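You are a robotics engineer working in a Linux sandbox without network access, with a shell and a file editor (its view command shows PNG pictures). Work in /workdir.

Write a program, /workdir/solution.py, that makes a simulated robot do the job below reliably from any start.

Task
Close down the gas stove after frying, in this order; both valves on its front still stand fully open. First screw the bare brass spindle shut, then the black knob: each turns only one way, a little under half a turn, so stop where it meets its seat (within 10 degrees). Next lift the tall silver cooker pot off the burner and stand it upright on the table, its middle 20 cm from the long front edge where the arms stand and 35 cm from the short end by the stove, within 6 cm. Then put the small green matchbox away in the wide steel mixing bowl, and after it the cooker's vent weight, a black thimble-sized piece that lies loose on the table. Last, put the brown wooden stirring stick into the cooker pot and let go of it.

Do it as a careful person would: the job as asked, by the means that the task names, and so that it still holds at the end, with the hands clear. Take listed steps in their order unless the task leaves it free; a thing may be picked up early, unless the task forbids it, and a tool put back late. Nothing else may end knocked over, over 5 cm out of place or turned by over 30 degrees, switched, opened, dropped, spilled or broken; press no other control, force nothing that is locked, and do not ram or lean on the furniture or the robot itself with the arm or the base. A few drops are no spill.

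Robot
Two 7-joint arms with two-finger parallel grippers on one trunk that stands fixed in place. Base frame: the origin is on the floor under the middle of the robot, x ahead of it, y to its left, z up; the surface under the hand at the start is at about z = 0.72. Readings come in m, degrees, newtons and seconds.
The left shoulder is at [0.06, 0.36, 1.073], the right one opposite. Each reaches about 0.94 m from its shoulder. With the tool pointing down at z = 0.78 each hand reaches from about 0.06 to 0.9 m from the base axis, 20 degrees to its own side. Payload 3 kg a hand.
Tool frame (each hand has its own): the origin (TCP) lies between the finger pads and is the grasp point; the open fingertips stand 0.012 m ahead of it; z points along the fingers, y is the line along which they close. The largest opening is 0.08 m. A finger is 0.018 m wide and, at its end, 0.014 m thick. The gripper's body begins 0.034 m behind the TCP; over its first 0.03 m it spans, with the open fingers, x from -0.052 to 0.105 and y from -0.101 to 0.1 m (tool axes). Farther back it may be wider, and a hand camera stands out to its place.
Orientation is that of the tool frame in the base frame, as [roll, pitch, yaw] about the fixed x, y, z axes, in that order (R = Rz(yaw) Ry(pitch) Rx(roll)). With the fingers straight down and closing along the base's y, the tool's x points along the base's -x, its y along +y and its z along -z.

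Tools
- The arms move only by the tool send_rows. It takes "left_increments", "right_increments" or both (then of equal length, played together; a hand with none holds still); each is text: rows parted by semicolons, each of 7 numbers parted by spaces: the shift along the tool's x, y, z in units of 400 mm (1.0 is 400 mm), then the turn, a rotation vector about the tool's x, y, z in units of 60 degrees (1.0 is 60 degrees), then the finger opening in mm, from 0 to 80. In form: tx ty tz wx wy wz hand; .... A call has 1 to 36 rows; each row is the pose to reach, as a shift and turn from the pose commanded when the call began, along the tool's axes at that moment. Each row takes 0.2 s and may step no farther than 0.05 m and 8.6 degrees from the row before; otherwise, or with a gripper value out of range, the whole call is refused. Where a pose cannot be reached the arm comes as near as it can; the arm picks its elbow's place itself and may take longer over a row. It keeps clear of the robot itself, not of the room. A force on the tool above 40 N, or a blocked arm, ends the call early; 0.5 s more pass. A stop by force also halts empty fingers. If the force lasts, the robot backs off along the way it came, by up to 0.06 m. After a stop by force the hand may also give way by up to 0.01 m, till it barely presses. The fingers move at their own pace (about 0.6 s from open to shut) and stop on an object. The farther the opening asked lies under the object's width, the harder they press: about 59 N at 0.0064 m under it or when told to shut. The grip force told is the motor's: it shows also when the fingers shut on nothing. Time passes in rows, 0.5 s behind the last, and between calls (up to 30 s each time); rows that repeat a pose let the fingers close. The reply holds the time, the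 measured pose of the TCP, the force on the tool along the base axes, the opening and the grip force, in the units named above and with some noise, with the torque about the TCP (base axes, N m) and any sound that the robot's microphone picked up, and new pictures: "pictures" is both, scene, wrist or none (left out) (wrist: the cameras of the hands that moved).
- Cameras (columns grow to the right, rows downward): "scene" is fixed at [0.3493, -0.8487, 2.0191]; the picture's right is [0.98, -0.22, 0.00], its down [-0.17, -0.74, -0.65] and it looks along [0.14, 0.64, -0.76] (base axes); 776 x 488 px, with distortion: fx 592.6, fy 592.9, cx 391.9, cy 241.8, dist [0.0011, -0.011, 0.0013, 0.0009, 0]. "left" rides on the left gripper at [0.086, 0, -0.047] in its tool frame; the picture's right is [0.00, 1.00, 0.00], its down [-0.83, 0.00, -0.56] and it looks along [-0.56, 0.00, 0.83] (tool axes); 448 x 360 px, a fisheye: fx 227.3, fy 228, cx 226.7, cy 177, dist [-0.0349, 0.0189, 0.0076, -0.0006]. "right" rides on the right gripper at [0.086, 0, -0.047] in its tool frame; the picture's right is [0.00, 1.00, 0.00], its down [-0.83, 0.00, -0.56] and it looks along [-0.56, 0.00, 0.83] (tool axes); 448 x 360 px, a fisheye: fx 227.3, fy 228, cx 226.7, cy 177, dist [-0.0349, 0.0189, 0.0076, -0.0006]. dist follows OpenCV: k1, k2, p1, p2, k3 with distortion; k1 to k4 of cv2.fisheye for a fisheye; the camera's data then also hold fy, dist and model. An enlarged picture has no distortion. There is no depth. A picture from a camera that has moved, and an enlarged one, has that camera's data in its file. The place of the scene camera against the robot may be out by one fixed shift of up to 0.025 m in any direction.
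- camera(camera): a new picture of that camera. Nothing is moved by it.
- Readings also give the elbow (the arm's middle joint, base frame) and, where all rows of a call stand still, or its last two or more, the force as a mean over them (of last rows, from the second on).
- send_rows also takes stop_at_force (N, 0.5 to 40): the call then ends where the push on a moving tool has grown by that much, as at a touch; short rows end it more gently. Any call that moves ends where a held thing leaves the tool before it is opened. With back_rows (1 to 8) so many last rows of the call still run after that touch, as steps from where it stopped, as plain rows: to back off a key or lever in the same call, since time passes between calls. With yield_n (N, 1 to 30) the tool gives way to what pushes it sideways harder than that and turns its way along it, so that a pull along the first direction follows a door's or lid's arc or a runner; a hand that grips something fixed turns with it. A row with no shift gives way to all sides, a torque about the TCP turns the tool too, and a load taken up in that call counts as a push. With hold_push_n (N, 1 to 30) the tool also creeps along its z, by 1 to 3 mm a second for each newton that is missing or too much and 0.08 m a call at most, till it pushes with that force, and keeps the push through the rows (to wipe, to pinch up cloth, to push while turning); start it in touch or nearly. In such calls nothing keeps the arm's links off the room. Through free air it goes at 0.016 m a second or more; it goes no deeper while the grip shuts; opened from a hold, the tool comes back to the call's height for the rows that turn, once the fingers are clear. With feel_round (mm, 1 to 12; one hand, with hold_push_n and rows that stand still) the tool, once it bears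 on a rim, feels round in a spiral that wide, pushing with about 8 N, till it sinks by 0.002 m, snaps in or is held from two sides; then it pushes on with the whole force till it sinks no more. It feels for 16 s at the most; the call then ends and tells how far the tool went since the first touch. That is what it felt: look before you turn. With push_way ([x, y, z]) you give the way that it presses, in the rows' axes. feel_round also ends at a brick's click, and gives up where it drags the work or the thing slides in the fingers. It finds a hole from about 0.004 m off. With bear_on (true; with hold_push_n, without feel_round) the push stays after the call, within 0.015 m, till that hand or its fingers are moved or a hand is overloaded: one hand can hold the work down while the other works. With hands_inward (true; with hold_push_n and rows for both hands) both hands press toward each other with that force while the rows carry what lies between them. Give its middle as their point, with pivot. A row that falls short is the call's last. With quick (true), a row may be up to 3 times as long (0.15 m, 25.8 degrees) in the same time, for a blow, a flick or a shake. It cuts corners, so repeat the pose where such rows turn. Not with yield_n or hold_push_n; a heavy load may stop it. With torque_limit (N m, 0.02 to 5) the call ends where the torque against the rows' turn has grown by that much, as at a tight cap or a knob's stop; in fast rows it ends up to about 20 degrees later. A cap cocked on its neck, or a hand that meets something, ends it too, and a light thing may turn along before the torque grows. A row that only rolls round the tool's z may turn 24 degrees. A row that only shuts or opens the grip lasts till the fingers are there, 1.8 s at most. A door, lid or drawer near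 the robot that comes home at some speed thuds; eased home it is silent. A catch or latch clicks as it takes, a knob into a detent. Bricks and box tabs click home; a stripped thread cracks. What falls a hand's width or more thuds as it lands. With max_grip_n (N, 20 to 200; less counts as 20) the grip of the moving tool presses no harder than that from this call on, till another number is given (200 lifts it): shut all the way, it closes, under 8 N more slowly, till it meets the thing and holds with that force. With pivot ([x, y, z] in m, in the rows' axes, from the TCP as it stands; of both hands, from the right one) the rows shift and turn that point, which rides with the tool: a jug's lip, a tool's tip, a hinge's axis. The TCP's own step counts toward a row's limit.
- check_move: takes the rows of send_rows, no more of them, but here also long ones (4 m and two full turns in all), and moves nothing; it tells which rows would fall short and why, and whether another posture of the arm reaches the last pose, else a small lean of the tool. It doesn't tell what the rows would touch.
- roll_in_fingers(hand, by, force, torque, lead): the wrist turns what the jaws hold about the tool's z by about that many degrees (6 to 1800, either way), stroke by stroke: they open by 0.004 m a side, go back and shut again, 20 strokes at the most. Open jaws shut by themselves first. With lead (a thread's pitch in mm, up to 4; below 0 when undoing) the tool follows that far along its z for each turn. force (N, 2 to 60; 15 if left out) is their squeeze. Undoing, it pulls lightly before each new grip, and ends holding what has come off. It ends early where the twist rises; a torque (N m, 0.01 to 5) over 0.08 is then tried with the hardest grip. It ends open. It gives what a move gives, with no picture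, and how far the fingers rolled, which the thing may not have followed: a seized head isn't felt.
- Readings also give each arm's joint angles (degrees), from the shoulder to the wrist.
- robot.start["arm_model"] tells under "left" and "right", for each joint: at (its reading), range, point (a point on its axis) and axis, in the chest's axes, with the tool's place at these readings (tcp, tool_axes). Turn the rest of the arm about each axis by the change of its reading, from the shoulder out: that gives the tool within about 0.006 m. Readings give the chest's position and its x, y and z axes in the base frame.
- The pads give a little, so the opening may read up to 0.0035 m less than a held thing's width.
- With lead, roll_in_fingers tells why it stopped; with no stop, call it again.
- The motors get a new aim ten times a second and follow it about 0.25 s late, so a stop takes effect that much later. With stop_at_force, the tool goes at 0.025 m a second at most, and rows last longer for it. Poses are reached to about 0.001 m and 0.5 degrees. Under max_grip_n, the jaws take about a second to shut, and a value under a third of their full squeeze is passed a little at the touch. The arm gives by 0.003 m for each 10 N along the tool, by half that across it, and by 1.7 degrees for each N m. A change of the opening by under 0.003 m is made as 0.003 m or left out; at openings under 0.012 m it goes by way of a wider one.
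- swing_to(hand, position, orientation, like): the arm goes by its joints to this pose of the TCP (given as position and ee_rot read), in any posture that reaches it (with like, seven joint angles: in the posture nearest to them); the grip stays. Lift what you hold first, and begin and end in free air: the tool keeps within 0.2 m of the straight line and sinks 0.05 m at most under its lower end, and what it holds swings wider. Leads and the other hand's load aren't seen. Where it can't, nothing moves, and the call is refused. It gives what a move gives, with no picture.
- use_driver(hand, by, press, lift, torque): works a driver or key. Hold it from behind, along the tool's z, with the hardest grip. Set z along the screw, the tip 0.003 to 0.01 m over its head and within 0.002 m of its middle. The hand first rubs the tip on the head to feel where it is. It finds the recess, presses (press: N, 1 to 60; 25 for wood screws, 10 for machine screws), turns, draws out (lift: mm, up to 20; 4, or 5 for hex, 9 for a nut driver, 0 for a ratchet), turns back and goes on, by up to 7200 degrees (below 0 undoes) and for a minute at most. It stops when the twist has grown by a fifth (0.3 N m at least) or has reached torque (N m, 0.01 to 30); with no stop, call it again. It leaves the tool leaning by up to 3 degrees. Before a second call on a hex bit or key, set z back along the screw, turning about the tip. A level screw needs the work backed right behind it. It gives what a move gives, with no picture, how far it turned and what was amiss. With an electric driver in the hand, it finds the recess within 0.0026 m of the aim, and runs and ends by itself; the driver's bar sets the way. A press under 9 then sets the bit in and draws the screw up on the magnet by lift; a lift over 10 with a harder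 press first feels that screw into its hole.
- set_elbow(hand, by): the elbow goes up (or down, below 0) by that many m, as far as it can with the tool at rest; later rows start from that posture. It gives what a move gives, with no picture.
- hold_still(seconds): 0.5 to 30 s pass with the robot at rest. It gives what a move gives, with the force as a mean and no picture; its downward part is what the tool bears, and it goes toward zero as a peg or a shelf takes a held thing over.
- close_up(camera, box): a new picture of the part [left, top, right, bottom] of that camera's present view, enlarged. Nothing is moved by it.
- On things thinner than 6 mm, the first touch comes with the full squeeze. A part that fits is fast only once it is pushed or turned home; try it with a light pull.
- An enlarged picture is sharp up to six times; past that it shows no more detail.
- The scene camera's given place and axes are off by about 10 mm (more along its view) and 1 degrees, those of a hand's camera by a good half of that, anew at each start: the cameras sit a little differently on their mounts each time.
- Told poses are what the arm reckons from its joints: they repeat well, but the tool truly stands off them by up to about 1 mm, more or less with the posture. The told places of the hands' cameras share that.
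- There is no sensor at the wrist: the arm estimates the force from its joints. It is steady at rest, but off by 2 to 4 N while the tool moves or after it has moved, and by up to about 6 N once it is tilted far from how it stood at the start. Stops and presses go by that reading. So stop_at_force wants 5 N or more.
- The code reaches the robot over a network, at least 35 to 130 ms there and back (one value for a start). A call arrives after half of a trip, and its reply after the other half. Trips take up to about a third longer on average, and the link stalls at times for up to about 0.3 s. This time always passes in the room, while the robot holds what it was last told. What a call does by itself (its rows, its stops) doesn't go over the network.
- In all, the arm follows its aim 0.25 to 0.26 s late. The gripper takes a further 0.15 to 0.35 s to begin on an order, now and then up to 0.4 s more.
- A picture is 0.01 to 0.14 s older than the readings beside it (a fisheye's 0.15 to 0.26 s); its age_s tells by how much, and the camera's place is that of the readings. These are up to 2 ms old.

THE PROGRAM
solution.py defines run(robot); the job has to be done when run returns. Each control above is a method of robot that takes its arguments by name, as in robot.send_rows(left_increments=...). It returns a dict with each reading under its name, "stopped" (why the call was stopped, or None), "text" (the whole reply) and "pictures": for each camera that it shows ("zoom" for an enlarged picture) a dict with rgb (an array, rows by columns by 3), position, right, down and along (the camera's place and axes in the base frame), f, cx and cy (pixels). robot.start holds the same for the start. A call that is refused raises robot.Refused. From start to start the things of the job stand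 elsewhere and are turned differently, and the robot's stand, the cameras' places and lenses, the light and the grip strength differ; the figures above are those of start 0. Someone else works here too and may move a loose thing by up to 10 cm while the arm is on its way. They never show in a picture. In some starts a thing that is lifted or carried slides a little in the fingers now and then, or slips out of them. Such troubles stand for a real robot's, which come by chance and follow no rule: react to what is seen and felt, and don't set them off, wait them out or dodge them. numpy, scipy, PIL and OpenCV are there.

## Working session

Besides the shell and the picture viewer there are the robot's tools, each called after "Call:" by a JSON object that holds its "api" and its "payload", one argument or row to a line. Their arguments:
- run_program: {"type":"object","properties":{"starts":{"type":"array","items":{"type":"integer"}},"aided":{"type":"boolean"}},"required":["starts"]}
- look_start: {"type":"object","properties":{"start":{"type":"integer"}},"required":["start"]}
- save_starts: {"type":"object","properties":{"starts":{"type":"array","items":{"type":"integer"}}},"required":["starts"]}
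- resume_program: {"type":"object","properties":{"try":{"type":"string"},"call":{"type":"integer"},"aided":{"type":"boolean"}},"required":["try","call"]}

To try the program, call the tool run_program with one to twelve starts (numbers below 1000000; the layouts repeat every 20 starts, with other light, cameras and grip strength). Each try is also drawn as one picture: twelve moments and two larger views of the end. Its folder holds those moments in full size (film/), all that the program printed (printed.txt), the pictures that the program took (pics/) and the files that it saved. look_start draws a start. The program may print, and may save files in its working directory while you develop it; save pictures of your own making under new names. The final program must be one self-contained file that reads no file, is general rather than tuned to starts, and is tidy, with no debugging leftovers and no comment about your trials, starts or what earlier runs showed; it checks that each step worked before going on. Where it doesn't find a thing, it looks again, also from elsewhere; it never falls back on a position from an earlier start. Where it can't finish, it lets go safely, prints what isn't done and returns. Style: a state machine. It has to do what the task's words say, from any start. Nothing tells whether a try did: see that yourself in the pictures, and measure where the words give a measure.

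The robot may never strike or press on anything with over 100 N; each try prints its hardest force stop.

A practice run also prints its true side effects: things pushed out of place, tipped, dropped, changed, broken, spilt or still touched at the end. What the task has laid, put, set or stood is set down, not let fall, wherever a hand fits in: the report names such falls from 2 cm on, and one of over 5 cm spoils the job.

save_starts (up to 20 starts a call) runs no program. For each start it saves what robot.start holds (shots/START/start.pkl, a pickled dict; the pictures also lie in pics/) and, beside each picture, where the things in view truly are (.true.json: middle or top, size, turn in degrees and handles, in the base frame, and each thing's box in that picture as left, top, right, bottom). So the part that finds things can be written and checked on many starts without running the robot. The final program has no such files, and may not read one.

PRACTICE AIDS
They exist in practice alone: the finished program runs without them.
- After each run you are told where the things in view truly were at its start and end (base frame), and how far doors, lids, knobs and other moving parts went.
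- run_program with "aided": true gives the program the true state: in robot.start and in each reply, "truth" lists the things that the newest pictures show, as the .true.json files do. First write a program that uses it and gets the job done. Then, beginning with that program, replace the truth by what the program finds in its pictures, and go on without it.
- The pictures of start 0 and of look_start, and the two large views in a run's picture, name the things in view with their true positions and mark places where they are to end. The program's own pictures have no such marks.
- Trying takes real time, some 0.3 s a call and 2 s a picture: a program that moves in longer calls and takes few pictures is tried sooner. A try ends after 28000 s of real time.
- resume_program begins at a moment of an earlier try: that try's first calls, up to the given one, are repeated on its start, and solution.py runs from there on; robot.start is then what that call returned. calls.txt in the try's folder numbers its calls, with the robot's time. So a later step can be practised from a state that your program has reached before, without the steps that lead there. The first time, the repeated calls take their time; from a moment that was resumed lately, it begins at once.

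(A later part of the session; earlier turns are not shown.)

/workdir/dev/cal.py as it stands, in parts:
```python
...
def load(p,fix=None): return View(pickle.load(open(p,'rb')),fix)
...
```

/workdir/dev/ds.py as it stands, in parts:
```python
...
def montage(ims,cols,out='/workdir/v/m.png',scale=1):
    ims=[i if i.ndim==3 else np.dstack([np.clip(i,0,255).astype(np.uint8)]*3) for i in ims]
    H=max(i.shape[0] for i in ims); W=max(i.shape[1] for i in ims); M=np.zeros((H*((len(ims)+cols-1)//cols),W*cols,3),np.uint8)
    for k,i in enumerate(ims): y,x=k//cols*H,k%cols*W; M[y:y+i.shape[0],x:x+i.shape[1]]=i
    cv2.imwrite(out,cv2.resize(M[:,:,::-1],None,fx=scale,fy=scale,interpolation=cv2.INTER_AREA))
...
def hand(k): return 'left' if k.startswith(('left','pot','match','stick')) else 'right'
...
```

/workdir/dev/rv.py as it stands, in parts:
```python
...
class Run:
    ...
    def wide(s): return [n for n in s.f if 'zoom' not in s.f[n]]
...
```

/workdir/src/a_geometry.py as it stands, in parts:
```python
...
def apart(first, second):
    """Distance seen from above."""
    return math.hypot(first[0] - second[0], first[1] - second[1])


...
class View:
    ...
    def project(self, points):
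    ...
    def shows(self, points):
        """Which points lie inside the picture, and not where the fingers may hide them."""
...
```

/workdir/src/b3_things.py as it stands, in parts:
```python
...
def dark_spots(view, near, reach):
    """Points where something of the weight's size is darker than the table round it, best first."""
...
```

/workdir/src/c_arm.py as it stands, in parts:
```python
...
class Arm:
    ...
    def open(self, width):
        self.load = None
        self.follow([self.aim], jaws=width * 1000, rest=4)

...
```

```bash
cd /workdir; cat src/e_job.py
```

```text
# ---------------------------------------------------------------- the job

STEPS = {"spindle": "shut the brass spindle", "knob": "shut the black knob", "pot": "stand the pot on the table",
         "matchbox": "put the matchbox in the bowl", "weight": "put the vent weight in the bowl",
         "stick": "put the stick in the pot"}
VESSEL_OF = {"matchbox": "bowl", "weight": "bowl", "stick": "pot"}
FINDERS = {"pot": find_pot, "bowl": find_bowl, "matchbox": find_matchbox, "stick": find_stick}
LOOKOUTS = {"pot": 0.24, "bowl": 0.18}                   # the camera's height over the rim
MOST_SETBACKS, MOST_VISITS = 8, 40


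class Job:
    """The state machine: each state is a method that returns the name of the next one."""

    def __init__(self, robot):
        self.robot = robot
        self.left, self.right = self.arms = Arm(robot, "left"), Arm(robot, "right")
        self.kitchen = Kitchen()
        self.done = set()
        self.let_into_vessel = set()
        self.falls_short = {}
        self.touched = set()
        self.misses = Counter()
        self.slot = None
        self.spindle_turned = 0.0
        self.last_strokes = 0
        self.looks = 0

    def run(self):
        state, visits, setbacks = "calibrate", Counter(), Counter()
        while state != "end" and setbacks[state] < MOST_SETBACKS and visits[state] < MOST_VISITS:
            visits[state] += 1
            try:
                log('STATE', state)  # dev
                state = getattr(self, state)()
            except (Setback, self.robot.Refused) as trouble:
                print(f"{state}: {trouble}")
                log("SETBACK", state, trouble)  # dev
                setbacks[state] += 1
                self.back_off()
        self.let_go()
        for step, words in STEPS.items():
            if step not in self.done:
                print("not done:", words)

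    # -- the states

    def calibrate(self):
        """Learn how the hand cameras sit, from pictures of the fingers."""
        for arm in (self.right, self.left):
            arm.park()
            arm.open(WIDEST)
            position, axes = arm.pose
            view = arm.look()
            mount = fit_mount({finger: arm.enlarge(view, position + axes @ [0.003, finger * 0.05, 0], least=110)
                               for finger in (-1, 1)})
            if mount is None:
                arm.move(position, turn(Z, 15) @ axes)
                raise Setback(f"the {arm.side} fingers do not show clearly")
            arm.mount = mount
        return "survey"

    def survey(self):
        """Find the table's edges, the valves, the loose things and what else stands about."""
        kitchen, wide, front, tour = self.kitchen, [], [], []
        shift = self.next_shift()
        for arm in (self.right, self.left):
            self.use(arm)
            wide.append(arm.look_from(np.array([0.36, 0.22 * arm.sign, 1.22]) + shift, downward(0, 20)))
            front.append(arm.look_from(np.array([0.42, 0.12 * arm.sign, 1.12]) + shift, downward(0, -5)))
        kitchen.corner = find_table_corner(wide)
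        pairs = find_valves(front)
        if kitchen.corner is None or not pairs:
            raise Setback("the table's corner or the valves are not seen")
        kitchen.valves = dict(zip(("spindle", "knob"), pairs[0]))
        kitchen.stove_front = np.mean(pairs[0], axis=0)[0] - 0.022
        log('corner', kitchen.corner, kitchen.valves)  # dev
        self.search(SIZES.keys() | {"bowl"}, tour)
        kitchen.map_clutter(wide + front + tour)
        __import__('pickle').dump({**kitchen.__dict__, 'things': {k: tuple(v) for k, v in kitchen.things.items()}, 'floor': 0, 'heights': kitchen.heights.astype('f2')}, open('kitchen.pkl', 'wb'))  # dev
        return "spindle"

    def spindle(self):
        """Turn the spindle in short strokes until its slot shows that it has met the seat."""
        arm = self.use(self.left)
        arm.open(0.024)
        tip = self.measure_valve(arm, "spindle", find_slot, SPINDLE_LENGTH).point
        clear = spindle_pose(tip, 10, 0.027)
        arm.travel(*clear)
        self.read_slot(arm, tip)
        idle = 0
        while idle < (1 if self.spindle_turned > VALVE_TRAVEL - 6 else 1 + len(EDGE_SHIFTS)):
            if idle == 0:
                self.pinch_spindle(arm, tip, np.clip(VALVE_TRAVEL + 8 - self.spindle_turned, 14, 40))
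            else:
                self.press_spindle(arm, tip + PANEL_UP * EDGE_SHIFTS[idle - 1])
            arm.move(*clear, step=0.015, jaws=24, rest=3)
            idle = idle + 1 if self.read_slot(arm, tip) < 4 else 0
            log('spindle', idle, self.spindle_turned)  # dev
        if self.spindle_turned < VALVE_TRAVEL - 15:
            raise Setback("the spindle does not turn any further")
        self.kitchen.valves["spindle"] = tip - PANEL_OUT * SPINDLE_LENGTH
        self.done.add("spindle")
        return "knob"

    def knob(self):
        """Push the knob's fin round until it bears on the seat and its pointer stands up."""
        arm = self.use(self.right)
        arm.shut()
        for _ in range(5):
            mark = self.measure_valve(arm, "knob", find_pointer, FIN_TOP)
            angle = wrap(mark.angle - VALVE_TRAVEL / 2, 180) + VALVE_TRAVEL / 2
            pivot = mark.point - PANEL_OUT * FIN_TOP - dial(angle) * POINTER_RADIUS
            log('knob', angle, pivot)  # dev
            if abs(angle) < 5:
                self.kitchen.valves["knob"] = pivot
                self.done.add("knob")
                return "make_room"
            self.push_knob(arm, pivot, angle)
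        raise Setback("the knob is not shut yet")

    def make_room(self):
        """Lay aside what is in the pot's way, or what the pot would hem in."""
        kitchen = self.kitchen
        self.search({"bowl", "stick", "weight"} - {arm.holds for arm in self.arms})
        spot, room = pot_spot(kitchen, ("stick", "weight"))
        if room < 0.003:
            raise Setback("there is no room for the pot")
        for name in ("stick", "weight"):
            later = {**kitchen.things, "pot": Thing(spot, 0.0)}
            if self.holder(name) or self.in_the_way(name, later):
                self.lay_aside(self.holder(name) or self.take(name), later)
        return "pot"

    def pot(self):
        """Carry the pot by its rim to its place, and set it down by feel."""
        arm = self.use(self.left)
        if not arm.holds:
            self.take_pot(arm)
        spot, _ = pot_spot(self.kitchen, ())
        axes = arm.aim[1]
        goal = spot - axes @ arm.load.points[0]
        arm.move(at_height(goal, max(arm.aim[0][2], goal[2] + 0.05)), step=0.02)
        arm.move(goal + Z * 0.04, step=0.015)
        arm.feel_to(goal + Z * 0.006, force=8, step=0.0015)
        while arm.force[2] < -3.5 and arm.holds:
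            if arm.aim[0][2] < goal[2] - 0.02:
                raise Setback("the pot does not come down on the table")
            arm.follow([(arm.aim[0] - Z * 0.0012, axes)], rest=1)
            log('pot down', arm.aim[0][2] - goal[2], arm.force)  # dev
        if not arm.holds:
            raise Setback("the pot has left the fingers")
        arm.open(0.05)
        arm.move(goal + Z * 0.14, step=0.02)
        pot = self.look_at_pot(arm, spot)
        if pot is None or apart(pot.centre, spot) > 0.015:
            raise Setback("the pot does not stand at its place")
        self.done.add("pot")
        return "matchbox"

    def matchbox(self):
        return "weight" if self.put("matchbox") else "matchbox"

    def weight(self):
        return "stick" if self.put("weight") else "weight"

    def stick(self):
        return "review" if self.put("stick") else "stick"

    def review(self):
        """Make sure that the pot has stayed at its place."""
        if apart(self.kitchen.things["pot"].centre, self.kitchen.pot_goal) > POT_TOLERANCE:
            self.done.remove("pot")
            return "pot"
        return "end"

    # -- looking

    def next_shift(self):
        """A change of the viewpoint, another one each time."""
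        self.looks += 1
        return level(self.looks * 137) * 0.04 * (self.looks > 1)

    def search(self, names, tour=None):
        """Look over the table from one place after another until all these things are found.

        With a list for tour, all places are visited and the views are added to it.
        """
        kitchen, missing = self.kitchen, set(names)
        x = kitchen.stove_front - 0.05
        places = {self.left: [(0.36, 0.22, 20), (x, kitchen.corner[1] - 0.1, 8), (x, kitchen.corner[1] - 0.35, 8)],
                  self.right: [(0.36, -0.25, 20), (x, kitchen.corner[1] - 0.55, 8), (x, kitchen.corner[1] - 0.8, 8)]}
        shift = self.next_shift()
        for name in names:
            kitchen.things.pop(name, None)
        arms = sorted(self.arms, key=lambda arm: abs(arm.aim[0][1]))
        for arm, (x, y, pitch) in ((arm, places[arm][stop]) for stop in range(3) for arm in arms):
            if not missing and tour is None:
                break
            view = self.use(arm).look_from(np.array([x, y, 1.2]) + shift, downward(0, pitch))
            middle = np.array([kitchen.corner[0] + 0.22, y, TABLE_Z])
            missing -= {name for name in sorted(missing) if self.spot(arm, view, name, middle, (0.27, 0.42))}
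            if tour is not None:
                tour.append(view)
        if missing:
            raise NotFound(f"not found: {', '.join(sorted(missing))}")

    def spot(self, arm, view, name, near, reach):
        """Look for a thing in a view, and note where it is; returns it, or None."""
        kitchen = self.kitchen
        found = self.weights_in(arm, view, near, reach) if name == "weight" else FINDERS[name](view, near, reach)
        thing = next((thing for thing in found if kitchen.may_lie(name, thing.centre)), None)
        log('spot', arm.side, name, thing and (thing.centre, round(thing.heading)), {'weight': getattr(find_weight, 'score', 0), 'bowl': getattr(find_rim, 'score', 0), 'pot': getattr(find_rim, 'score', 0)}.get(name, ''))  # dev
        if thing is not None:
            kitchen.things[name] = thing
        return thing

    def weights_in(self, arm, view, near, reach):
        """Whatever proves to be the weight when it is enlarged; once touched, it may have fallen over."""
        kitchen = self.kitchen
        if "weight" in self.touched:
            for point in [point for point, _ in faint_spots(view, near, reach)
                          if kitchen.may_lie("weight", point) and kitchen.is_open(point)][:4]:
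                close = arm.enlarge(view, cube(point, 0.03))
                yield from find_weight(close, point) or find_fallen_weight(close, point)
        for point in [point for point, _ in dark_spots(view, near, reach) if kitchen.may_lie("weight", point)][:8]:
            yield from find_weight(arm.enlarge(view, cube(point, 0.025)), point)

    def stays(self, arm, name):
        """Whether a last look from close by shows a thing where it was seen before."""
        thing, view = self.kitchen.things[name], arm.look()
        if name == "stick":
            line = thing.centre + level(thing.heading) * np.linspace(-0.5, 0.5, 101)[:, None] * STICK_SIZE[0]
            middle = line[view.shows(line)].mean(axis=0)
            log('stays', [apart(bar.centre, middle) for bar, _ in brown_bars(view, thing.centre, 0.16)])  # dev
            return any(apart(bar.centre, middle) < 0.01 for bar, _ in brown_bars(view, thing.centre, 0.16))
        seen = self.spot(arm, view, name, thing.centre, 0.03)
        self.kitchen.things[name] = thing
        log('stays', seen and apart(seen.centre, thing.centre))  # dev
        return seen is not None and apart(seen.centre, thing.centre) < 0.007

    def lies_in(self, name, vessel):
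        """Whether a view from above shows a thing inside a vessel."""
        kitchen, centre = self.kitchen, self.kitchen.things[vessel].centre
        arm = self.use(min(self.arms, key=lambda arm: apart(arm.aim[0], centre)))
        place = centre + self.next_shift() / 2
        view = arm.look_from(place + Z * LOOKOUTS[vessel], downward(arm.easy_yaw(place), 15))
        if not self.spot(arm, view, vessel, centre, 0.12):
            self.search({vessel})
            return False
        centre = kitchen.things[vessel].centre
        if name == "stick":
            found = [bar for bar, length in brown_bars(view, centre - Z * 0.08, 0.12) if length > 0.08]
        elif name == "matchbox":
            found = find_matchbox(view, centre, 0.05)
        else:
            floor = at_height(centre, BOWL_FLOOR)
            found = black_in_bowl(view, centre) or find_weight(arm.enlarge(view, cube(floor, 0.055)), floor, 0.045)
        found = [thing for thing in found if apart(thing.centre, centre) < VESSELS[vessel].floor]
        log('lies_in', name, [(t.centre - centre, round(t.heading)) for t in found])  # dev
        if found and name == "matchbox":
            kitchen.box_in_bowl = Thing(found[0].centre - centre, found[0].heading)
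        return bool(found)

    def measure_valve(self, arm, name, finder, height):
        """The mark on a valve, seen from two sides."""
        foot, origins, marks = self.kitchen.valves[name], [], []
        near, shift = foot + PANEL_OUT * (height - 0.008), self.next_shift() / 3
        for side in (1, -1):
            place = foot + turn(Y, 8) @ PANEL_OUT * 0.21 + Y * 0.06 * side * arm.sign + shift
            view = arm.enlarge(arm.look_from(place, facing_panel(0, 38, 0)), cube(near, 0.02))
            origins.append(view.position)
            marks.append(finder(view, near, 0.025))
        if None in marks:
            raise Setback(f"the {name} is not seen")
        point, miss = triangulate(origins, [mark.point - origin for mark, origin in zip(marks, origins)])
        log('valve', name, point, miss, [mark.angle for mark in marks])  # dev
        if miss > 0.002 or abs((point - foot) @ PANEL_OUT - height) > 0.025:
            raise Setback(f"the two views of the {name} disagree")
        return Mark(point, marks[0].angle + wrap(marks[1].angle - marks[0].angle, 180) / 2)

    def read_slot(self, arm, tip):
        """How far the spindle has turned since its slot was last read."""
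        view = arm.look()
        mark = find_slot(arm.enlarge(view, tip), tip, 0.006)
        if mark is None:
            raise Setback("the spindle's slot is not seen")
        moved = 0.0 if self.slot is None else wrap(self.slot - mark.angle - 45, 180) + 45
        self.slot = mark.angle
        self.spindle_turned += moved
        return moved

    def look_at_pot(self, arm, near):
        """The pot, seen from over its near side; it stands on the burner or on the table."""
        view = arm.look_from(near + [-0.17, 0, 0.24], downward(0, 0))
        pot = next(iter(find_rim(view, near, 0.14, POT_MOUTH)), None)
        log('pot', pot, find_rim.score)  # dev
        if pot is not None:
            self.kitchen.things["pot"] = pot
        return pot
< truncated lines 301-312 >
        """Each arm with its cost of bringing a thing to its vessel."""
        over = self.kitchen.things["bowl"].centre if VESSEL_OF[name] == "bowl" else self.kitchen.pot_goal
        return {arm: min(arm.strain(over, downward(arm.easy_yaw(over))), 2) + 5 * (arm is self.falls_short.get(name))
                for arm in self.arms}

    def in_the_way(self, name, later):
        """Whether a thing lies where the pot will stand, or so near that no hand would get at it."""
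        thing, spot = self.kitchen.things[name], later["pot"].centre
        return (side_gap(name, thing, spot) < POT_RADIUS + 0.02
                or apart(thing.centre, spot) < 0.3 and not is_handy(self.kitchen, self.takers(name), name, later))

    def pinch_spindle(self, arm, tip, stroke):
        """One stroke with the spindle between the pads."""
        if arm.feel_to(spindle_pose(tip, 10, -0.003)[0], force=10) > 0.004:
            raise Setback("the fingers do not get round the spindle")
        arm.shut()
        if arm.opening < 0.003:
            raise Setback("the fingers missed the spindle")
        arm.follow([spindle_pose(tip, 10 - stroke * part, -0.003) for part in np.linspace(0.125, 1, 8)])
        arm.open(0.024)

    def press_spindle(self, arm, tip):
        """One short stroke with a finger's edge pressed on the spindle's end."""
        arm.shut()
        arm.move(*spindle_pose(tip, 10, 0.005, FINGER_EDGE), step=0.015)
        angle, depth = 10, 0.0
        for _ in range(24):
            stopped = arm.follow([spindle_pose(tip, angle, -depth, FINGER_EDGE)], step=0.002, rest=1)
            position, axes = arm.pose
            slid_off = (tip - position - axes @ FINGER_EDGE) @ PANEL_OUT > 0.007
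            if stopped or slid_off or angle < -10:
                break
            lack = EDGE_PRESS - np.linalg.norm(arm.force)
            depth += lack / ARM_STIFFNESS + 0.0002 * (lack > 2)
            angle -= 3 * (lack <= 2)
        log('  press', angle, depth, stopped, arm.force, np.array([PANEL_UP, PANEL_OUT, Y]) @ (position + axes @ FINGER_EDGE - tip) * 1000)  # dev
        arm.follow([spindle_pose(tip, angle, 0.01, FINGER_EDGE)], step=0.005)

    def push_knob(self, arm, pivot, angle):
        """One stroke on the knob's fin; the arm's give tells how hard the knob resists."""
        stroke, end = (0, 53) if angle > 75 else (1, 0)
        position, axes = push_pose(pivot, stroke, angle, lead=-0.005)
        arm.travel(position - axes[:, 2] * 0.06, axes)
        arm.move(position - axes[:, 2] * 0.025)
        if arm.feel_to(position, force=10) > 0.004:
            raise Setback("the fingers do not get behind the knob's fin")
        most = min(0.012 + 0.002 * self.last_strokes, 0.018)
        self.last_strokes += stroke
        lead, aimed, idle = 0.005, angle, 0
        for _ in range(16):
            start, aimed = min(angle, aimed), max(angle - 15, end)
            if arm.follow([push_pose(pivot, stroke, part, lead) for part in np.linspace(start, aimed, 4)[1:]], step=0.004):
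                break
            before = angle
            angle = min(np.arange(aimed - 20, aimed + 45),
                        key=lambda part: abs((arm.pose[0] - push_pose(pivot, stroke, part)[0]) @ dial(part + 90)))
            give = (arm.pose[0] - arm.aim[0]) @ dial(angle + 90)
            idle = idle + 1 if before - angle < 2 else 0
            log('  push', aimed, angle, round(give * 1000, 1), round(np.linalg.norm(arm.force)), 'lead', lead, 'oab', np.array([PANEL_OUT, dial(angle), dial(angle + 90)]) @ (arm.pose[0] - arm.aim[0]) * 1000, np.array([PANEL_OUT, dial(angle), dial(angle + 90)]) @ arm.force)  # dev
            if idle >= (1 if angle < -3 else 4) or stroke == 0 and angle < end + 5:
                break
            lead = np.clip(give + 0.002 * (aimed == 0), 0.003, most)
        position, axes = push_pose(pivot, stroke, angle, lead=-0.004)
        arm.follow([(position, axes), (position - axes[:, 2] * 0.06, axes)], step=0.01)

    def take_pot(self, arm):
        """Grip the pot's rim on the near side and lift it clear."""
        kitchen = self.kitchen
        near = at_height(kitchen.valves["spindle"] + X * 0.15, TABLE_Z + BURNER_HEIGHT + POT_HEIGHT)
        pot = self.look_at_pot(arm, kitchen.things["pot"].centre if "pot" in kitchen.things else near)
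        if pot is None:
            kitchen.things.pop("pot", None)
            raise Setback("the pot is not seen")
        axes = downward(-90)
        hold = pot.centre - X * (POT_MOUTH + 0.002) - Z * 0.024
        arm.travel(hold + Z * 0.06, axes, jaws=50)
        if arm.feel_to(hold, force=10) > 0.004:
            raise Setback("the fingers do not get over the pot's rim")
        arm.shut()
        arm.load = Load("pot", np.array([axes.T @ (pot.centre - hold)]), 0.004)
        if not arm.holds:
            raise Setback("the fingers missed the pot's rim")
        arm.move(hold + Z * 0.06, step=0.006, within=0.008)
        log('pot up', arm.force, arm.opening)  # dev

    def put(self, name):
        """Take the next step toward having a thing in its vessel; returns whether it is in there."""
        kitchen, arm, vessel = self.kitchen, self.holder(name), VESSEL_OF[name]
        if name in self.done:
            return True
        if vessel not in kitchen.things:
            self.search({vessel})
        elif arm:
            if not self.lower_into(arm, vessel):
                self.lay_aside(arm, kitchen.things)
        elif name in kitchen.things:
            self.take(name)
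        elif self.lies_in(name, vessel) or self.lies_in(name, vessel) or not self.is_still_out(name):
            self.done.add(name)
        return name in self.done

    def is_still_out(self, name):
        """Search the table for a thing that does not show in its vessel."""
        try:
            self.search({name})
        except NotFound:
            if name not in self.let_into_vessel:
                raise
            print(f"the {name} was let go in its vessel and is not on the table, but it does not show")
            return False
        return True

    def take(self, name):
        """Pick a small thing up from the table; returns the arm that holds it."""
        kitchen = self.kitchen
        arm, position, axes, width, opening = self.come_over(name)
        thing, before = kitchen.things[name], arm.last_view
        self.touched.add(name)
        short = arm.feel_to(position, force=9)
        log('down', short, arm.force)  # dev
        if short > 0.005:
            kitchen.blocked.append(axes)
            raise Setback(f"the fingers do not get down to the {name}")
        kitchen.blocked.clear()
        if name == "stick":
            arm.touch_down()
        arm.shut(GRIPS[name].force)
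        log('shut', arm.opening, width, arm.force)  # dev
        if abs(arm.opening - width) > GRIPS[name].slack * (1 + self.misses[name] / 2):
            self.misses[name] += 1
            arm.open(opening)
            raise Setback(f"the fingers have not closed on the {name} where they should")
        position, axes = arm.pose
        arm.load = Load(name, (thing_points(name, kitchen.things.pop(name)) - position) @ axes, width)
        self.let_into_vessel.discard(name)
        arm.move(arm.aim[0] + Z * 0.04, step=0.008)
        if film_is_caught(arm.look(), before, *arm.pose):
            arm.feel_to(position + Z * 0.001, force=9)
            arm.open(opening)
            kitchen.things[name] = thing
            kitchen.blocked.append(axes)
            raise Setback(f"the bag is caught together with the {name}")
        log('film', film_is_caught.score)  # dev
        return arm

    def come_over(self, name):
        """Bring open fingers just over a thing, seeing it again on the way; returns the grasp."""
        kitchen = self.kitchen

        def hover(grasp):
            return lookout(thing.centre, grasp.axes, 0.27) if name == "stick" else (grasp.position + Z * 0.14, grasp.axes)

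        def reached(grasp):
            down = [(grasp.position + Z * lift, grasp.axes) for lift in (0.14, 0, 0.2)]
            return self.use(grasp.arm).reaches(grasp.arm.way_to(*hover(grasp)) + down)

        for attempt in range(7):
            thing = kitchen.things[name]
            ways = grasps(kitchen, self.takers(name), name, kitchen.things)
            grasp = first_that(reached, ways)
            if grasp is None:
                self.search({name, "bowl"})
                raise Setback(f"no hand gets at the {name}")
            log('grasp', name, grasp.arm.side, grasp.position, [(round(c, 2), g.arm.side[0], g is grasp) for c, g in ways[:3]], round(heading(-grasp.axes[:, 0])), round(math.degrees(math.asin(grasp.axes[2, 0]))))  # dev
            arm = grasp.arm
            arm.travel(*hover(grasp), jaws=grasp.opening * 1000)
            seen = self.spot(arm, arm.look(), name, thing.centre, 0.12)
            if seen is None:
                self.search({name})
                continue
            swing = wrap(seen.heading - thing.heading, 180)
            if apart(seen.hold, thing.hold) > (0.012 if attempt > 1 else 0.003) or abs(swing) > 8:
                continue
            position = seen.centre + turn(Z, swing) @ (grasp.position - thing.centre)
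            arm.move(position + Z * 0.14, turn(Z, swing) @ grasp.axes)
            if arm.feel_to(position + Z * 0.06, force=12, rest=1) > 0.005:
                kitchen.blocked.append(grasp.axes)
                raise Setback(f"something is in the way above the {name}")
            if attempt >= 4 or self.stays(arm, name):
                return grasp._replace(position=position, axes=arm.aim[1])
        raise Setback(f"the {name} is not seen from close by")

    def round_pot(self, start, end):
        """Points that lead round the pot, so that nothing can fall into it on the way."""
        pot = self.kitchen.things.get("pot")
        line = np.linspace(start, end, 30)
        if pot is None or radius_from(pot.centre, line).min() > POT_RADIUS + 0.02:
            return []
        first, last = (heading(point - pot.centre) for point in (start, end))
        return [pot.centre + level(angle) * (POT_RADIUS + 0.04) for angle in np.linspace(first, last, 6)[1:-1]]

    def lower_into(self, arm, vessel):
        """Bring the held thing over a vessel, see that again, lower the thing into it and let go.

        Returns False if this arm or this grip does not get it in.
        """
        kitchen, name = self.kitchen, arm.holds
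        places, over, near = (places_in_pot, 0.2, 0.13) if vessel == "pot" else (places_in_bowl, 0.1, 0.06)

        def hover(pose):
            return lookout(kitchen.things[vessel].centre, downward(heading(pose[1][:, 1]) - 90), LOOKOUTS[vessel])

        def reached(pose):
            return self.use(arm).reaches(arm.way_to(*hover(pose)) + [(pose[0] + Z * over, pose[1]), pose])

        for attempt in range(6):
            known = kitchen.things[vessel]
            ranked = places(kitchen, arm)
            pose = first_that(reached, ranked)
            if pose is None:
                self.falls_short[name] = arm if ranked else None
                return False
            position, axes = pose
            log('place', name, position, [round(c, 2) for c, p in ranked if p is pose], round(heading(-axes[:, 0])), round(math.degrees(math.asin(axes[2, 0]))))  # dev
            arm.travel(*hover(pose), self.round_pot(arm.aim[0], position) if vessel == "bowl" else (), step=0.025, within=0.008)
            seen = self.spot(arm, arm.look(), vessel, known.centre, 0.12)
            if seen is None:
                self.search({vessel})
            elif apart(seen.centre, known.centre) < 0.012:
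                position = position + seen.centre - known.centre
                arm.move(position + Z * over, axes, step=0.02)
                arm.move(position + Z * near, step=0.02)
                if vessel == "pot" or attempt >= 2 or self.stays(arm, vessel):
                    break
        else:
            raise Setback(f"the {vessel} does not stay where it is")
        short = arm.feel_to(position, force=9)
        log('lowered', short, arm.force, arm.opening)  # dev
        if not arm.holds:
            raise Setback(f"the {name} has left the fingers")
        if short > 0.015:
            kitchen.blocked.append(axes)
            raise Setback(f"the {name} does not go down into the {vessel}")
        kitchen.blocked.clear()
        arm.open(arm.opening + RELEASE)
        self.let_into_vessel.add(name)
        arm.move(position + Z * over, step=0.015)
        return True

    def lay_aside(self, arm, things):
        """Lay the held thing on a free part of the table, if possible where it is handy among these things."""
        kitchen, name = self.kitchen, arm.holds

        def laid(position, axes):
            return outline(position + arm.load.points @ axes.T)[0]

        takers = self.takers(name)
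        ranked = free_places(kitchen, arm, things, takers)
        handy = (entry for entry in ranked if is_handy(kitchen, takers, name, {**things, name: laid(*entry[1])}))
        pose = first_that(lambda pose: self.use(arm).reaches(arm.way_to(*pose)), chain(islice(handy, 20), ranked))
        if pose is None:
            raise Setback(f"there is no free place for the {name}")
        position, axes = pose
        log('aside', name, position, round(heading(-axes[:, 0])))  # dev
        arm.travel(position + Z * 0.03, axes, step=0.025)
        arm.feel_to(position, force=9)
        if not arm.holds:
            raise Setback(f"the {name} has left the fingers")
        kitchen.things[name] = laid(position, axes)
        arm.open(arm.opening + RELEASE)
        arm.move(position + Z * 0.2, step=0.025)
        if not self.spot(arm, arm.look(), name, kitchen.things[name].centre, 0.12):
            self.search({name})

    # -- when something has gone wrong

    def back_off(self):
        """Free the hands from whatever they touch and raise them; a load stays in its hand."""
        for arm in self.arms:
            position, axes = arm.pose
            arm.aim = position, axes
            if position[2] > 1.1:
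                continue
            if not arm.holds and arm.jaws == 0 and arm.opening > 0.002:
                arm.open(arm.opening + 0.016)
            away = Z if arm.holds else -axes[:, 2]
            arm.follow([(position + away * 0.04, axes), (position + away * 0.04 + Z * 0.05, axes)], step=0.01)

    def let_go(self):
        """Set down whatever a hand still holds, and get the hands clear."""
        for arm in self.arms:
            try:
                if arm.holds == "pot":
                    arm.feel_to(at_height(arm.aim[0], TABLE_Z), force=12)
                    arm.open(0.05)
                elif arm.holds:
                    self.lay_aside(arm, self.kitchen.things)
                arm.park()
            except (Setback, self.robot.Refused) as trouble:
                print(trouble)


def run(robot):
    Job(robot).run()
```

```bash
cd /workdir; sed -n 298,315p src/e_job.py; cat dev/rv.py; cat dev/ed.py; cat build.sh; ls runs | tail -15; ls runs/053_start208 runs/053_start208/pics | head -60; head -30 runs/053_start208/log.txt
```

```text
        if pot is not None:
            self.kitchen.things["pot"] = pot
        return pot

    # -- handling

    def use(self, arm):
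        """Get the other arm out of this one's way."""
        (self.right if arm is self.left else self.left).park()
        return arm

    def holder(self, name):
        return next((arm for arm in self.arms if arm.holds == name), None)

    def takers(self, name):
        """Each arm with its cost of bringing a thing to its vessel."""
        over = self.kitchen.things["bowl"].centre if VESSEL_OF[name] == "bowl" else self.kitchen.pot_goal
        return {arm: min(arm.strain(over, downward(arm.easy_yaw(over))), 2) + 5 * (arm is self.falls_short.get(name))
exec(''.join(open(f).read() for f in sorted(__import__('glob').glob('/workdir/src/[a-d]*.py'))))
import glob,json,os,pickle,sys
exec('def montage'+open('/workdir/dev/ds.py').read().split('def montage')[1].split('def mounts')[0])
def raw(f):
    j=json.load(open(f[:-4]+'.json')); j['rgb']=cv2.imread(f)[:,:,::-1].copy(); return j
class Run:
    def __init__(s,d):
        s.d=d if '/' in d else glob.glob(f'/workdir/runs/{d}')[0]; s.f={}; s.hand={}; h=None
        for f in sorted(glob.glob(s.d+'/pics/*.png'),key=lambda f:int(os.path.basename(f).split('_')[0])):
            n,c=os.path.basename(f)[:-4].split('_'); n=int(n)
            if n==0: continue
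            h=c if c!='zoom' else h; s.f[n]=f; s.hand[n]=h
        s.mount={}
        for h in('left','right'):
            z=[n for n in s.f if s.hand[n]==h and 'zoom' in s.f[n]][:2]
            s.mount[h]=fit_mount({k:View(raw(s.f[n])) for k,n in zip((-1,1),z)})
    def __getitem__(s,n): return View(raw(s.f[n]),s.mount[s.hand[n]])
    def wide(s): return [n for n in s.f if 'zoom' not in s.f[n]]
def hull(K): return cv2.applyColorMap((K.heights/0.14*255).astype(np.uint8),cv2.COLORMAP_TURBO)[::-1,::-1,::-1][55:150,30:330]
def kitchen(run,remap=True):
    R=Run(run); d=pickle.load(open(R.d+'/kitchen.pkl','rb')); K=Kitchen(); K.__dict__.update({k:d[k] for k in('corner','stove_front','valves')})
    K.things={k:Thing(*v) for k,v in d['things'].items()}
    if remap: K.map_clutter([R[n] for n in [n for n in R.wide() if n>12][:10]])
    return K
def fake_arms():
    from types import SimpleNamespace as NS
    st=pickle.load(open('/workdir/shots/0/start.pkl','rb')); return [Arm(NS(start=st),s) for s in('left','right')]
def yp(axes): return round(heading(-axes[:,0])),round(math.degrees(math.asin(axes[2,0])))
def sub(p,a,b,n=1):
    p='/workdir/src/'+[f for f in __import__('os').listdir('/workdir/src') if f.startswith(p)][0]
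    s=open(p).read(); assert a in s,(p,a); open(p,'w').write(s.replace(a,b) if n==0 else s.replace(a,b,n))
def between(p,a,b,new):
    p='/workdir/src/'+[f for f in __import__('os').listdir('/workdir/src') if f.startswith(p)][0]
    s=open(p).read(); i=s.index(a); j=s.index(b,i+1) if b else len(s); open(p,'w').write(s[:i]+new+s[j:])
#!/bin/sh
# build.sh [final]: concatenates src/ into solution.py; "final" drops the lines marked "# dev"
cd /workdir
if [ "$1" = final ]; then cat src/*.py | grep -v '# dev$' > solution.py; else cat src/*.py > solution.py; fi
python3 -m py_compile solution.py
052_start11
052_start2
052_start4
053_start201
053_start205
053_start206
053_start208
053_start210
053_start212
053_start213
053_start214
053_start215
053_start216
053_start217
053_start219
runs/053_start208:
calls.txt
film
film.png
log.txt
pics
printed.txt
solution.py

runs/053_start208/pics:
000_left.json
000_left.png
000_right.json
000_right.png
000_scene.json
000_scene.png
004_right.json
004_right.png
005_zoom.json
005_zoom.png
006_zoom.json
006_zoom.png
009_left.json
009_left.png
010_zoom.json
010_zoom.png
011_zoom.json
011_zoom.png
014_right.json
014_right.png
017_right.json
017_right.png
021_left.json
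021_left.png
023_left.json
023_left.png
025_left.json
025_left.png
026_zoom.json
026_zoom.png
027_zoom.json
027_zoom.png
028_zoom.json
028_zoom.png
029_zoom.json
029_zoom.png
031_zoom.json
031_zoom.png
032_zoom.json
032_zoom.png
033_zoom.json
033_zoom.png
034_zoom.json
034_zoom.png
038_right.json
038_right.png
039_zoom.json
039_zoom.png
040_zoom.json
040_zoom.png
STATE calibrate
park right [2.2, -19.9, -48.9, 115.6, -15.1, 78.3, -42.0]
park left [0.4, -19.3, -47.6, 115.8, -14.4, 78.0, -42.4]
STATE survey
park right [2.1, -20.1, -48.8, 115.9, -15.3, 77.9, -41.7]
corner [0.278 0.522 0.72 ] {'spindle': array([0.778, 0.378, 0.792]), 'knob': array([0.77 , 0.008, 0.792])}
spot left bowl (array([ 0.3465, -0.1172,  0.782 ]), 0) [0.85, 0.34, 0.32]
spot left matchbox None 
spot left stick (array([0.5221, 0.4361, 0.726 ]), -161) 
spot left weight None []
park left [-0.5, -19.0, -46.9, 115.8, -14.1, 77.9, -42.7]
spot right matchbox None 
spot right weight None []
park right [1.7, -20.0, -48.4, 115.9, -15.2, 78.0, -41.4]
spot left matchbox (array([0.6701, 0.3258, 0.735 ]), 138) 
spot left weight None []
park left [-9.6, -16.5, -39.5, 116.0, -10.7, 77.2, -45.3]
spot right weight None []
park right [-3.3, -17.8, -44.7, 115.3, -12.8, 78.0, -43.9]
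spot left weight None [0.23]
park left [-14.4, -14.9, -35.4, 115.8, -8.6, 76.5, -47.2]
spot right weight None []
SETBACK survey not found: weight
STATE survey
park right [10.1, -23.3, -54.9, 115.3, -19.4, 79.3, -38.9]
corner [0.278 0.524 0.72 ] {'spindle': array([0.78 , 0.38 , 0.792]), 'knob': array([0.776, 0.008, 0.792])}
spot left bowl (array([ 0.3486, -0.1172,  0.782 ]), 0) [0.82, 0.35, 0.34]
spot left matchbox None 
spot left stick (array([0.5147, 0.4346, 0.726 ]), -161) 
spot left weight None []
```

```bash
cd /workdir; cat > /tmp/t.py <<'E'
exec(open('/workdir/dev/rv.py').read())
R=Run('053_start208')
W=np.array([.288,-.287,.738])
ims=[]
for n in R.wide()[:16]:
    v=R[n]
    sh=v.shows(W)
    if n<12: continue
    px=v.project(W)
    ds=dark_spots(v,np.array([.5,v.position[1],.72]),(0.27,0.42))
    rk=[(i,round(float(s),3)) for i,(p,s) in enumerate(ds) if apart(p,W)<0.025]
    print(n,R.hand[n],v.position,sh,px.round(),rk,len(ds))
    im=v.rgb.copy(); cv2.circle(im,tuple(int(a) for a in px),14,(255,0,0),1); 
    if sh: ims.append(im)
montage(ims[:6],3)
E
python3 /tmp/t.py
```

```text
14 right [ 0.3594 -0.2087  1.221 ] True [191.  91.] [] 23
17 right [ 0.4182 -0.1093  1.1213] False [120. -35.] [] 17
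21 left [0.3599 0.2165 1.2071] True [ 42. 105.] [] 28
23 left [0.4255 0.1164 1.1091] False [17. -6.] [] 24
25 left [0.3629 0.1765 1.1879] True [ 46. 102.] [] 24
38 right [ 0.362  -0.2787  1.2012] True [223.  88.] [] 26
50 left [0.7026 0.3823 1.1876] False [-10. -27.] [] 37
61 right [ 0.6643 -0.119   1.2022] False [150. -76.] [] 25
74 left [0.6793 0.167  1.1904] False [ 43. -53.] [] 34
86 right [ 0.6975 -0.3113  1.2027] False [241. -91.] [] 24
97 right [ 0.3839 -0.1789  1.2211] True [178.  80.] [] 23
100 right [ 0.4434 -0.08    1.1212] False [101. -44.] [] 18
104 left [0.3858 0.2481 1.2078] True [35. 97.] [] 33
106 left [0.4508 0.1487 1.1088] False [  5. -10.] [] 41
```

View /workdir/v/m.png

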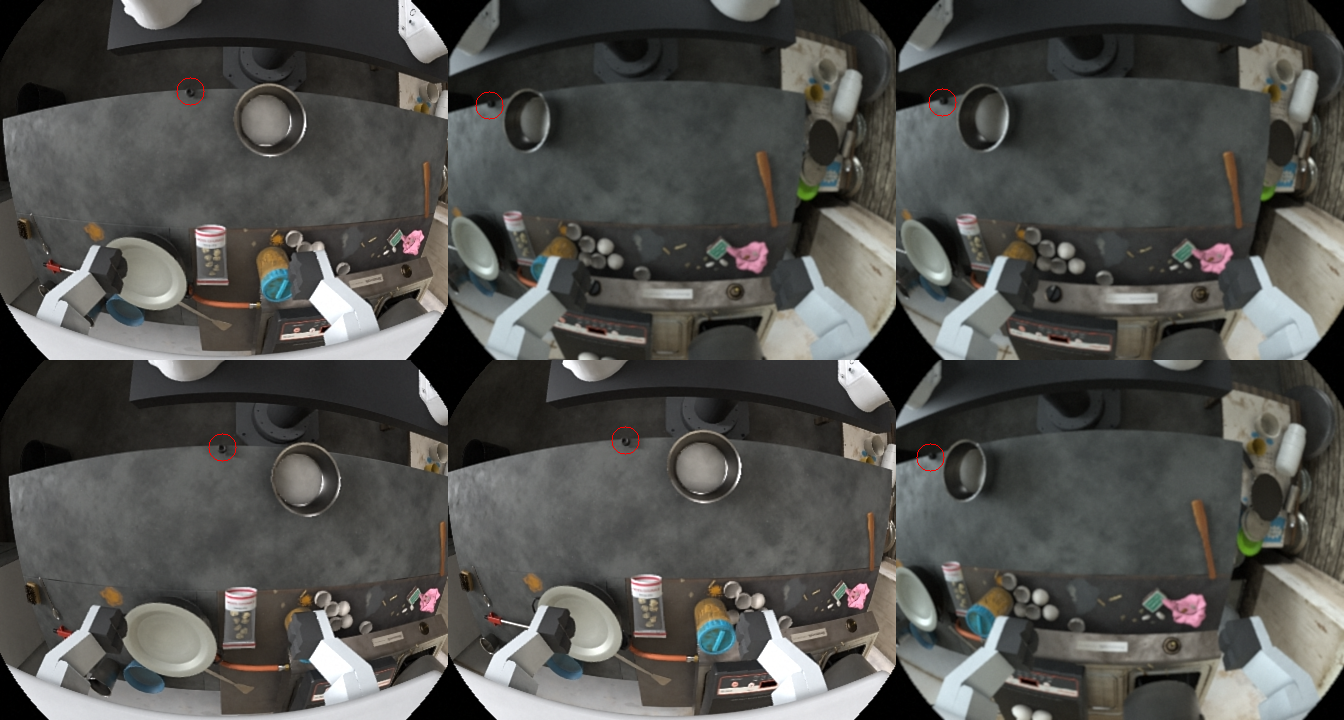

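```bash
cd /workdir; ls shots | tr '\n' ' '; echo; python3 - <<'E'
import json,glob
for s in range(20):
    d={}
    for f in glob.glob(f'/workdir/shots/{s}/**/*.true.json',recursive=True):
        j=json.load(open(f))
        for t in (j if isinstance(j,list) else j.get('things',j)):
            if isinstance(t,dict): d[t.get('name')]=t
    if s==0: print(list(d)); print([d[k] for k in d if 'weight' in k])
    o=[]
    for k in d:
        if any(w in k for w in('weight','bowl','stick','pot')): o.append((k[:12],[round(x,3) for x in (d[k].get('middle') or d[k].get('top'))[:2]]))
    print(s,o)
E
ls -d runs/*start8 runs/*start28; grep -h "weight" runs/*_start28/log.txt | head -12
```

```text
0 1 10 11 12 13 14 15 16 17 18 19 2 3 4 5 6 7 8 9 
['black gas knob', 'pressure cooker pot', 'cooking table', 'matchbox', 'steel mixing bowl', 'cooker vent weight', 'wooden stirring stick', 'plus key', 'power key', 'minus key', 'blue jar lid', 'egg']
[{'name': 'cooker vent weight', 'centre': [0.279, -0.287, 0.729], 'size': [0.019, 0.019, 0.018], 'yaw': 101.0, 'tilt': 0, 'foot_top_z': [0.72, 0.738], 'box': [-3, 25, 10, 40]}]
runs/007_start8
runs/009_start8
runs/013_start8
runs/016_start28
runs/020_start8
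runs/022_start8Traceback (most recent call last):
  File "<stdin>", line 11, in <module>
TypeError: 'NoneType' object is not subscriptable
grep: runs/*_start28/log.txt: No such file or directory
```

```bash
cd /workdir; python3 - <<'E'
import json,glob
for s in range(20):
    d={}
    for f in glob.glob(f'/workdir/shots/{s}/**/*.true.json',recursive=True):
        j=json.load(open(f))
        for t in (j if isinstance(j,list) else j.get('things',j)):
            if isinstance(t,dict): d[t.get('name')]=t
    o=[]
    t=d['cooking table']; fx=t['centre'][0]-min(t['size'][:2])/2; ey=t['centre'][1]+max(t['size'][:2])/2
    for k in d:
        if any(w in k for w in('weight','bowl','stick')): o.append((k.split()[-1],[round(d[k]['centre'][0]-fx,3),round(d[k]['centre'][1]-ey,3)], d[k].get('yaw')))
    print(s,round(fx,3),round(ey,3),o)
E
ls -d runs/*start8 runs/*start28 runs/*start10? | tr '\n' ' '; grep -h "weight" runs/022_start8/log.txt | head -12
```

```text
runs/007_start8 runs/009_start8 runs/013_start8 runs/016_start28 runs/020_start8 runs/022_start8 runs/031_start100 runs/031_start101 runs/031_start102 runs/031_start103 runs/031_start104 runs/031_start105 runs/031_start106 runs/049_start101 runs/049_start105 runs/050_start101 runs/051_start101 runs/052_start101 spot left weight None []
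spot left weight None []
spot left weight None []
spot right weight (array([ 0.289, -0.289,  0.738]), 0) [1.37]
room weight False False 0.0037
STATE weight
grasp weight left [ 0.289 -0.289  0.734] [(0.0, 'l', True), (0.08, 'l', False), (0.38, 'l', False)] -150 0
spot left weight (array([ 0.2868, -0.2868,  0.738 ]), 0) [1.67]
place weight [ 0.3566 -0.0933  0.752 ] [1.27] -105 0
lies_in weight [(array([ 0.0044,  0.0284, -0.044 ]), 0)]Traceback (most recent call last):
  File "<stdin>", line 9, in <module>
KeyError: 'centre'
```

```bash
cd /workdir; python3 - <<'E'
import json,glob
for s in range(20):
    d={}
    for f in glob.glob(f'/workdir/shots/{s}/**/*.true.json',recursive=True):
        j=json.load(open(f))
        for t in (j if isinstance(j,list) else j.get('things',j)):
            if isinstance(t,dict): d[t.get('name')]=t
    o=[]
    if s==0: print(d['cooking table'])
    k=d['black gas knob']['centre']; fx=k[0]-.488; ey=k[1]+.515
    for k in d:
        if any(w in k for w in('weight','bowl','stick')): o.append((k.split()[-1],[round(d[k]['centre'][0]-fx,3),round(d[k]['centre'][1]-ey,3)], d[k].get('yaw')))
    print(s,round(fx,3),round(ey,3),o)
E
```

```text
{'name': 'cooking table', 'top': [0.535, -0.316, 0.72], 'size': [1.478, 0.704], 'yaw': -90.0}
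0 0.173 0.423 [('bowl', [0.099, -0.559], 73.0), ('weight', [0.106, -0.71], 101.0), ('stick', [0.13, -0.137], 175.0)]
1 0.173 0.423 [('bowl', [0.159, -0.569], 29.0), ('weight', [0.234, -0.711], 47.0), ('stick', [0.075, -0.194], -34.0)]
2 0.173 0.473 [('bowl', [0.093, -0.629], -77.0), ('weight', [0.179, -0.771], 17.0), ('stick', [0.18, -0.223], -8.0)]
3 0.173 0.423 [('bowl', [0.169, -0.745], -109.0), ('weight', [0.304, -0.768], -28.0), ('stick', [0.215, -0.171], 8.0)]
4 0.223 0.423 [('bowl', [0.151, -0.583], 131.0), ('weight', [0.256, -0.904], -130.0), ('stick', [0.154, -0.073], 49.0)]
5 0.173 0.473 [('bowl', [0.211, -0.559], -21.0), ('weight', [0.034, -0.691], 91.0), ('stick', [0.11, -0.123], 7.0)]
6 0.173 0.423 [('bowl', [0.087, -0.618], 1.0), ('weight', [0.225, -0.704], 27.0), ('stick', [0.306, -0.018], 175.0)]
7 0.273 0.423 [('bowl', [0.206, -0.556], -166.0), ('weight', [0.063, -0.824], 74.0), ('stick', [0.102, -0.019], 169.0)]
8 0.273 0.523 [('bowl', [0.076, -0.644], -8.0), ('weight', [0.015, -0.81], -108.0), ('stick', [0.25, -0.082], 19.0)]
9 0.223 0.473 [('bowl', [0.116, -0.57], -177.0), ('weight', [0.213, -0.892], 45.0), ('stick', [0.12, -0.174], -158.0)]
10 0.173 0.473 [('bowl', [0.082, -0.562], 25.0), ('weight', [0.336, -0.673], 41.0), ('stick', [0.215, -0.046], -161.0)]
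11 0.223 0.423 [('bowl', [0.114, -0.585], -178.0), ('weight', [0.073, -0.738], 159.0), ('stick', [0.151, -0.264], -102.0)]
12 0.173 0.473 [('bowl', [0.185, -0.609], -15.0), ('weight', [0.3, -0.571], -93.0), ('stick', [0.203, -0.206], -62.0)]
13 0.223 0.473 [('bowl', [0.161, -0.555], 6.0), ('weight', [0.084, -0.757], -48.0), ('stick', [0.123, -0.214], -91.0)]
14 0.223 0.473 [('bowl', [0.091, -0.592], -10.0), ('weight', [0.281, -0.822], -6.0), ('stick', [0.111, -0.171], -154.0)]
15 0.223 0.423 [('bowl', [0.135, -0.591], -151.0), ('weight', [0.185, -0.82], -101.0), ('stick', [0.205, -0.225], -66.0)]
16 0.173 0.373 [('bowl', [0.188, -0.575], -116.0), ('weight', [0.267, -0.884], 106.0), ('stick', [0.204, -0.248], -111.0)]
17 0.223 0.473 [('bowl', [0.207, -0.583], -90.0), ('weight', [0.218, -0.688], 46.0), ('stick', [0.146, -0.247], 148.0)]
18 0.173 0.423 [('bowl', [0.107, -0.794], 90.0), ('weight', [0.296, -0.896], 102.0), ('stick', [0.279, -0.266], -94.0)]
19 0.223 0.423 [('bowl', [0.141, -0.58], -170.0), ('weight', [0.214, -0.889], 128.0), ('stick', [0.24, -0.17], -34.0)]
```

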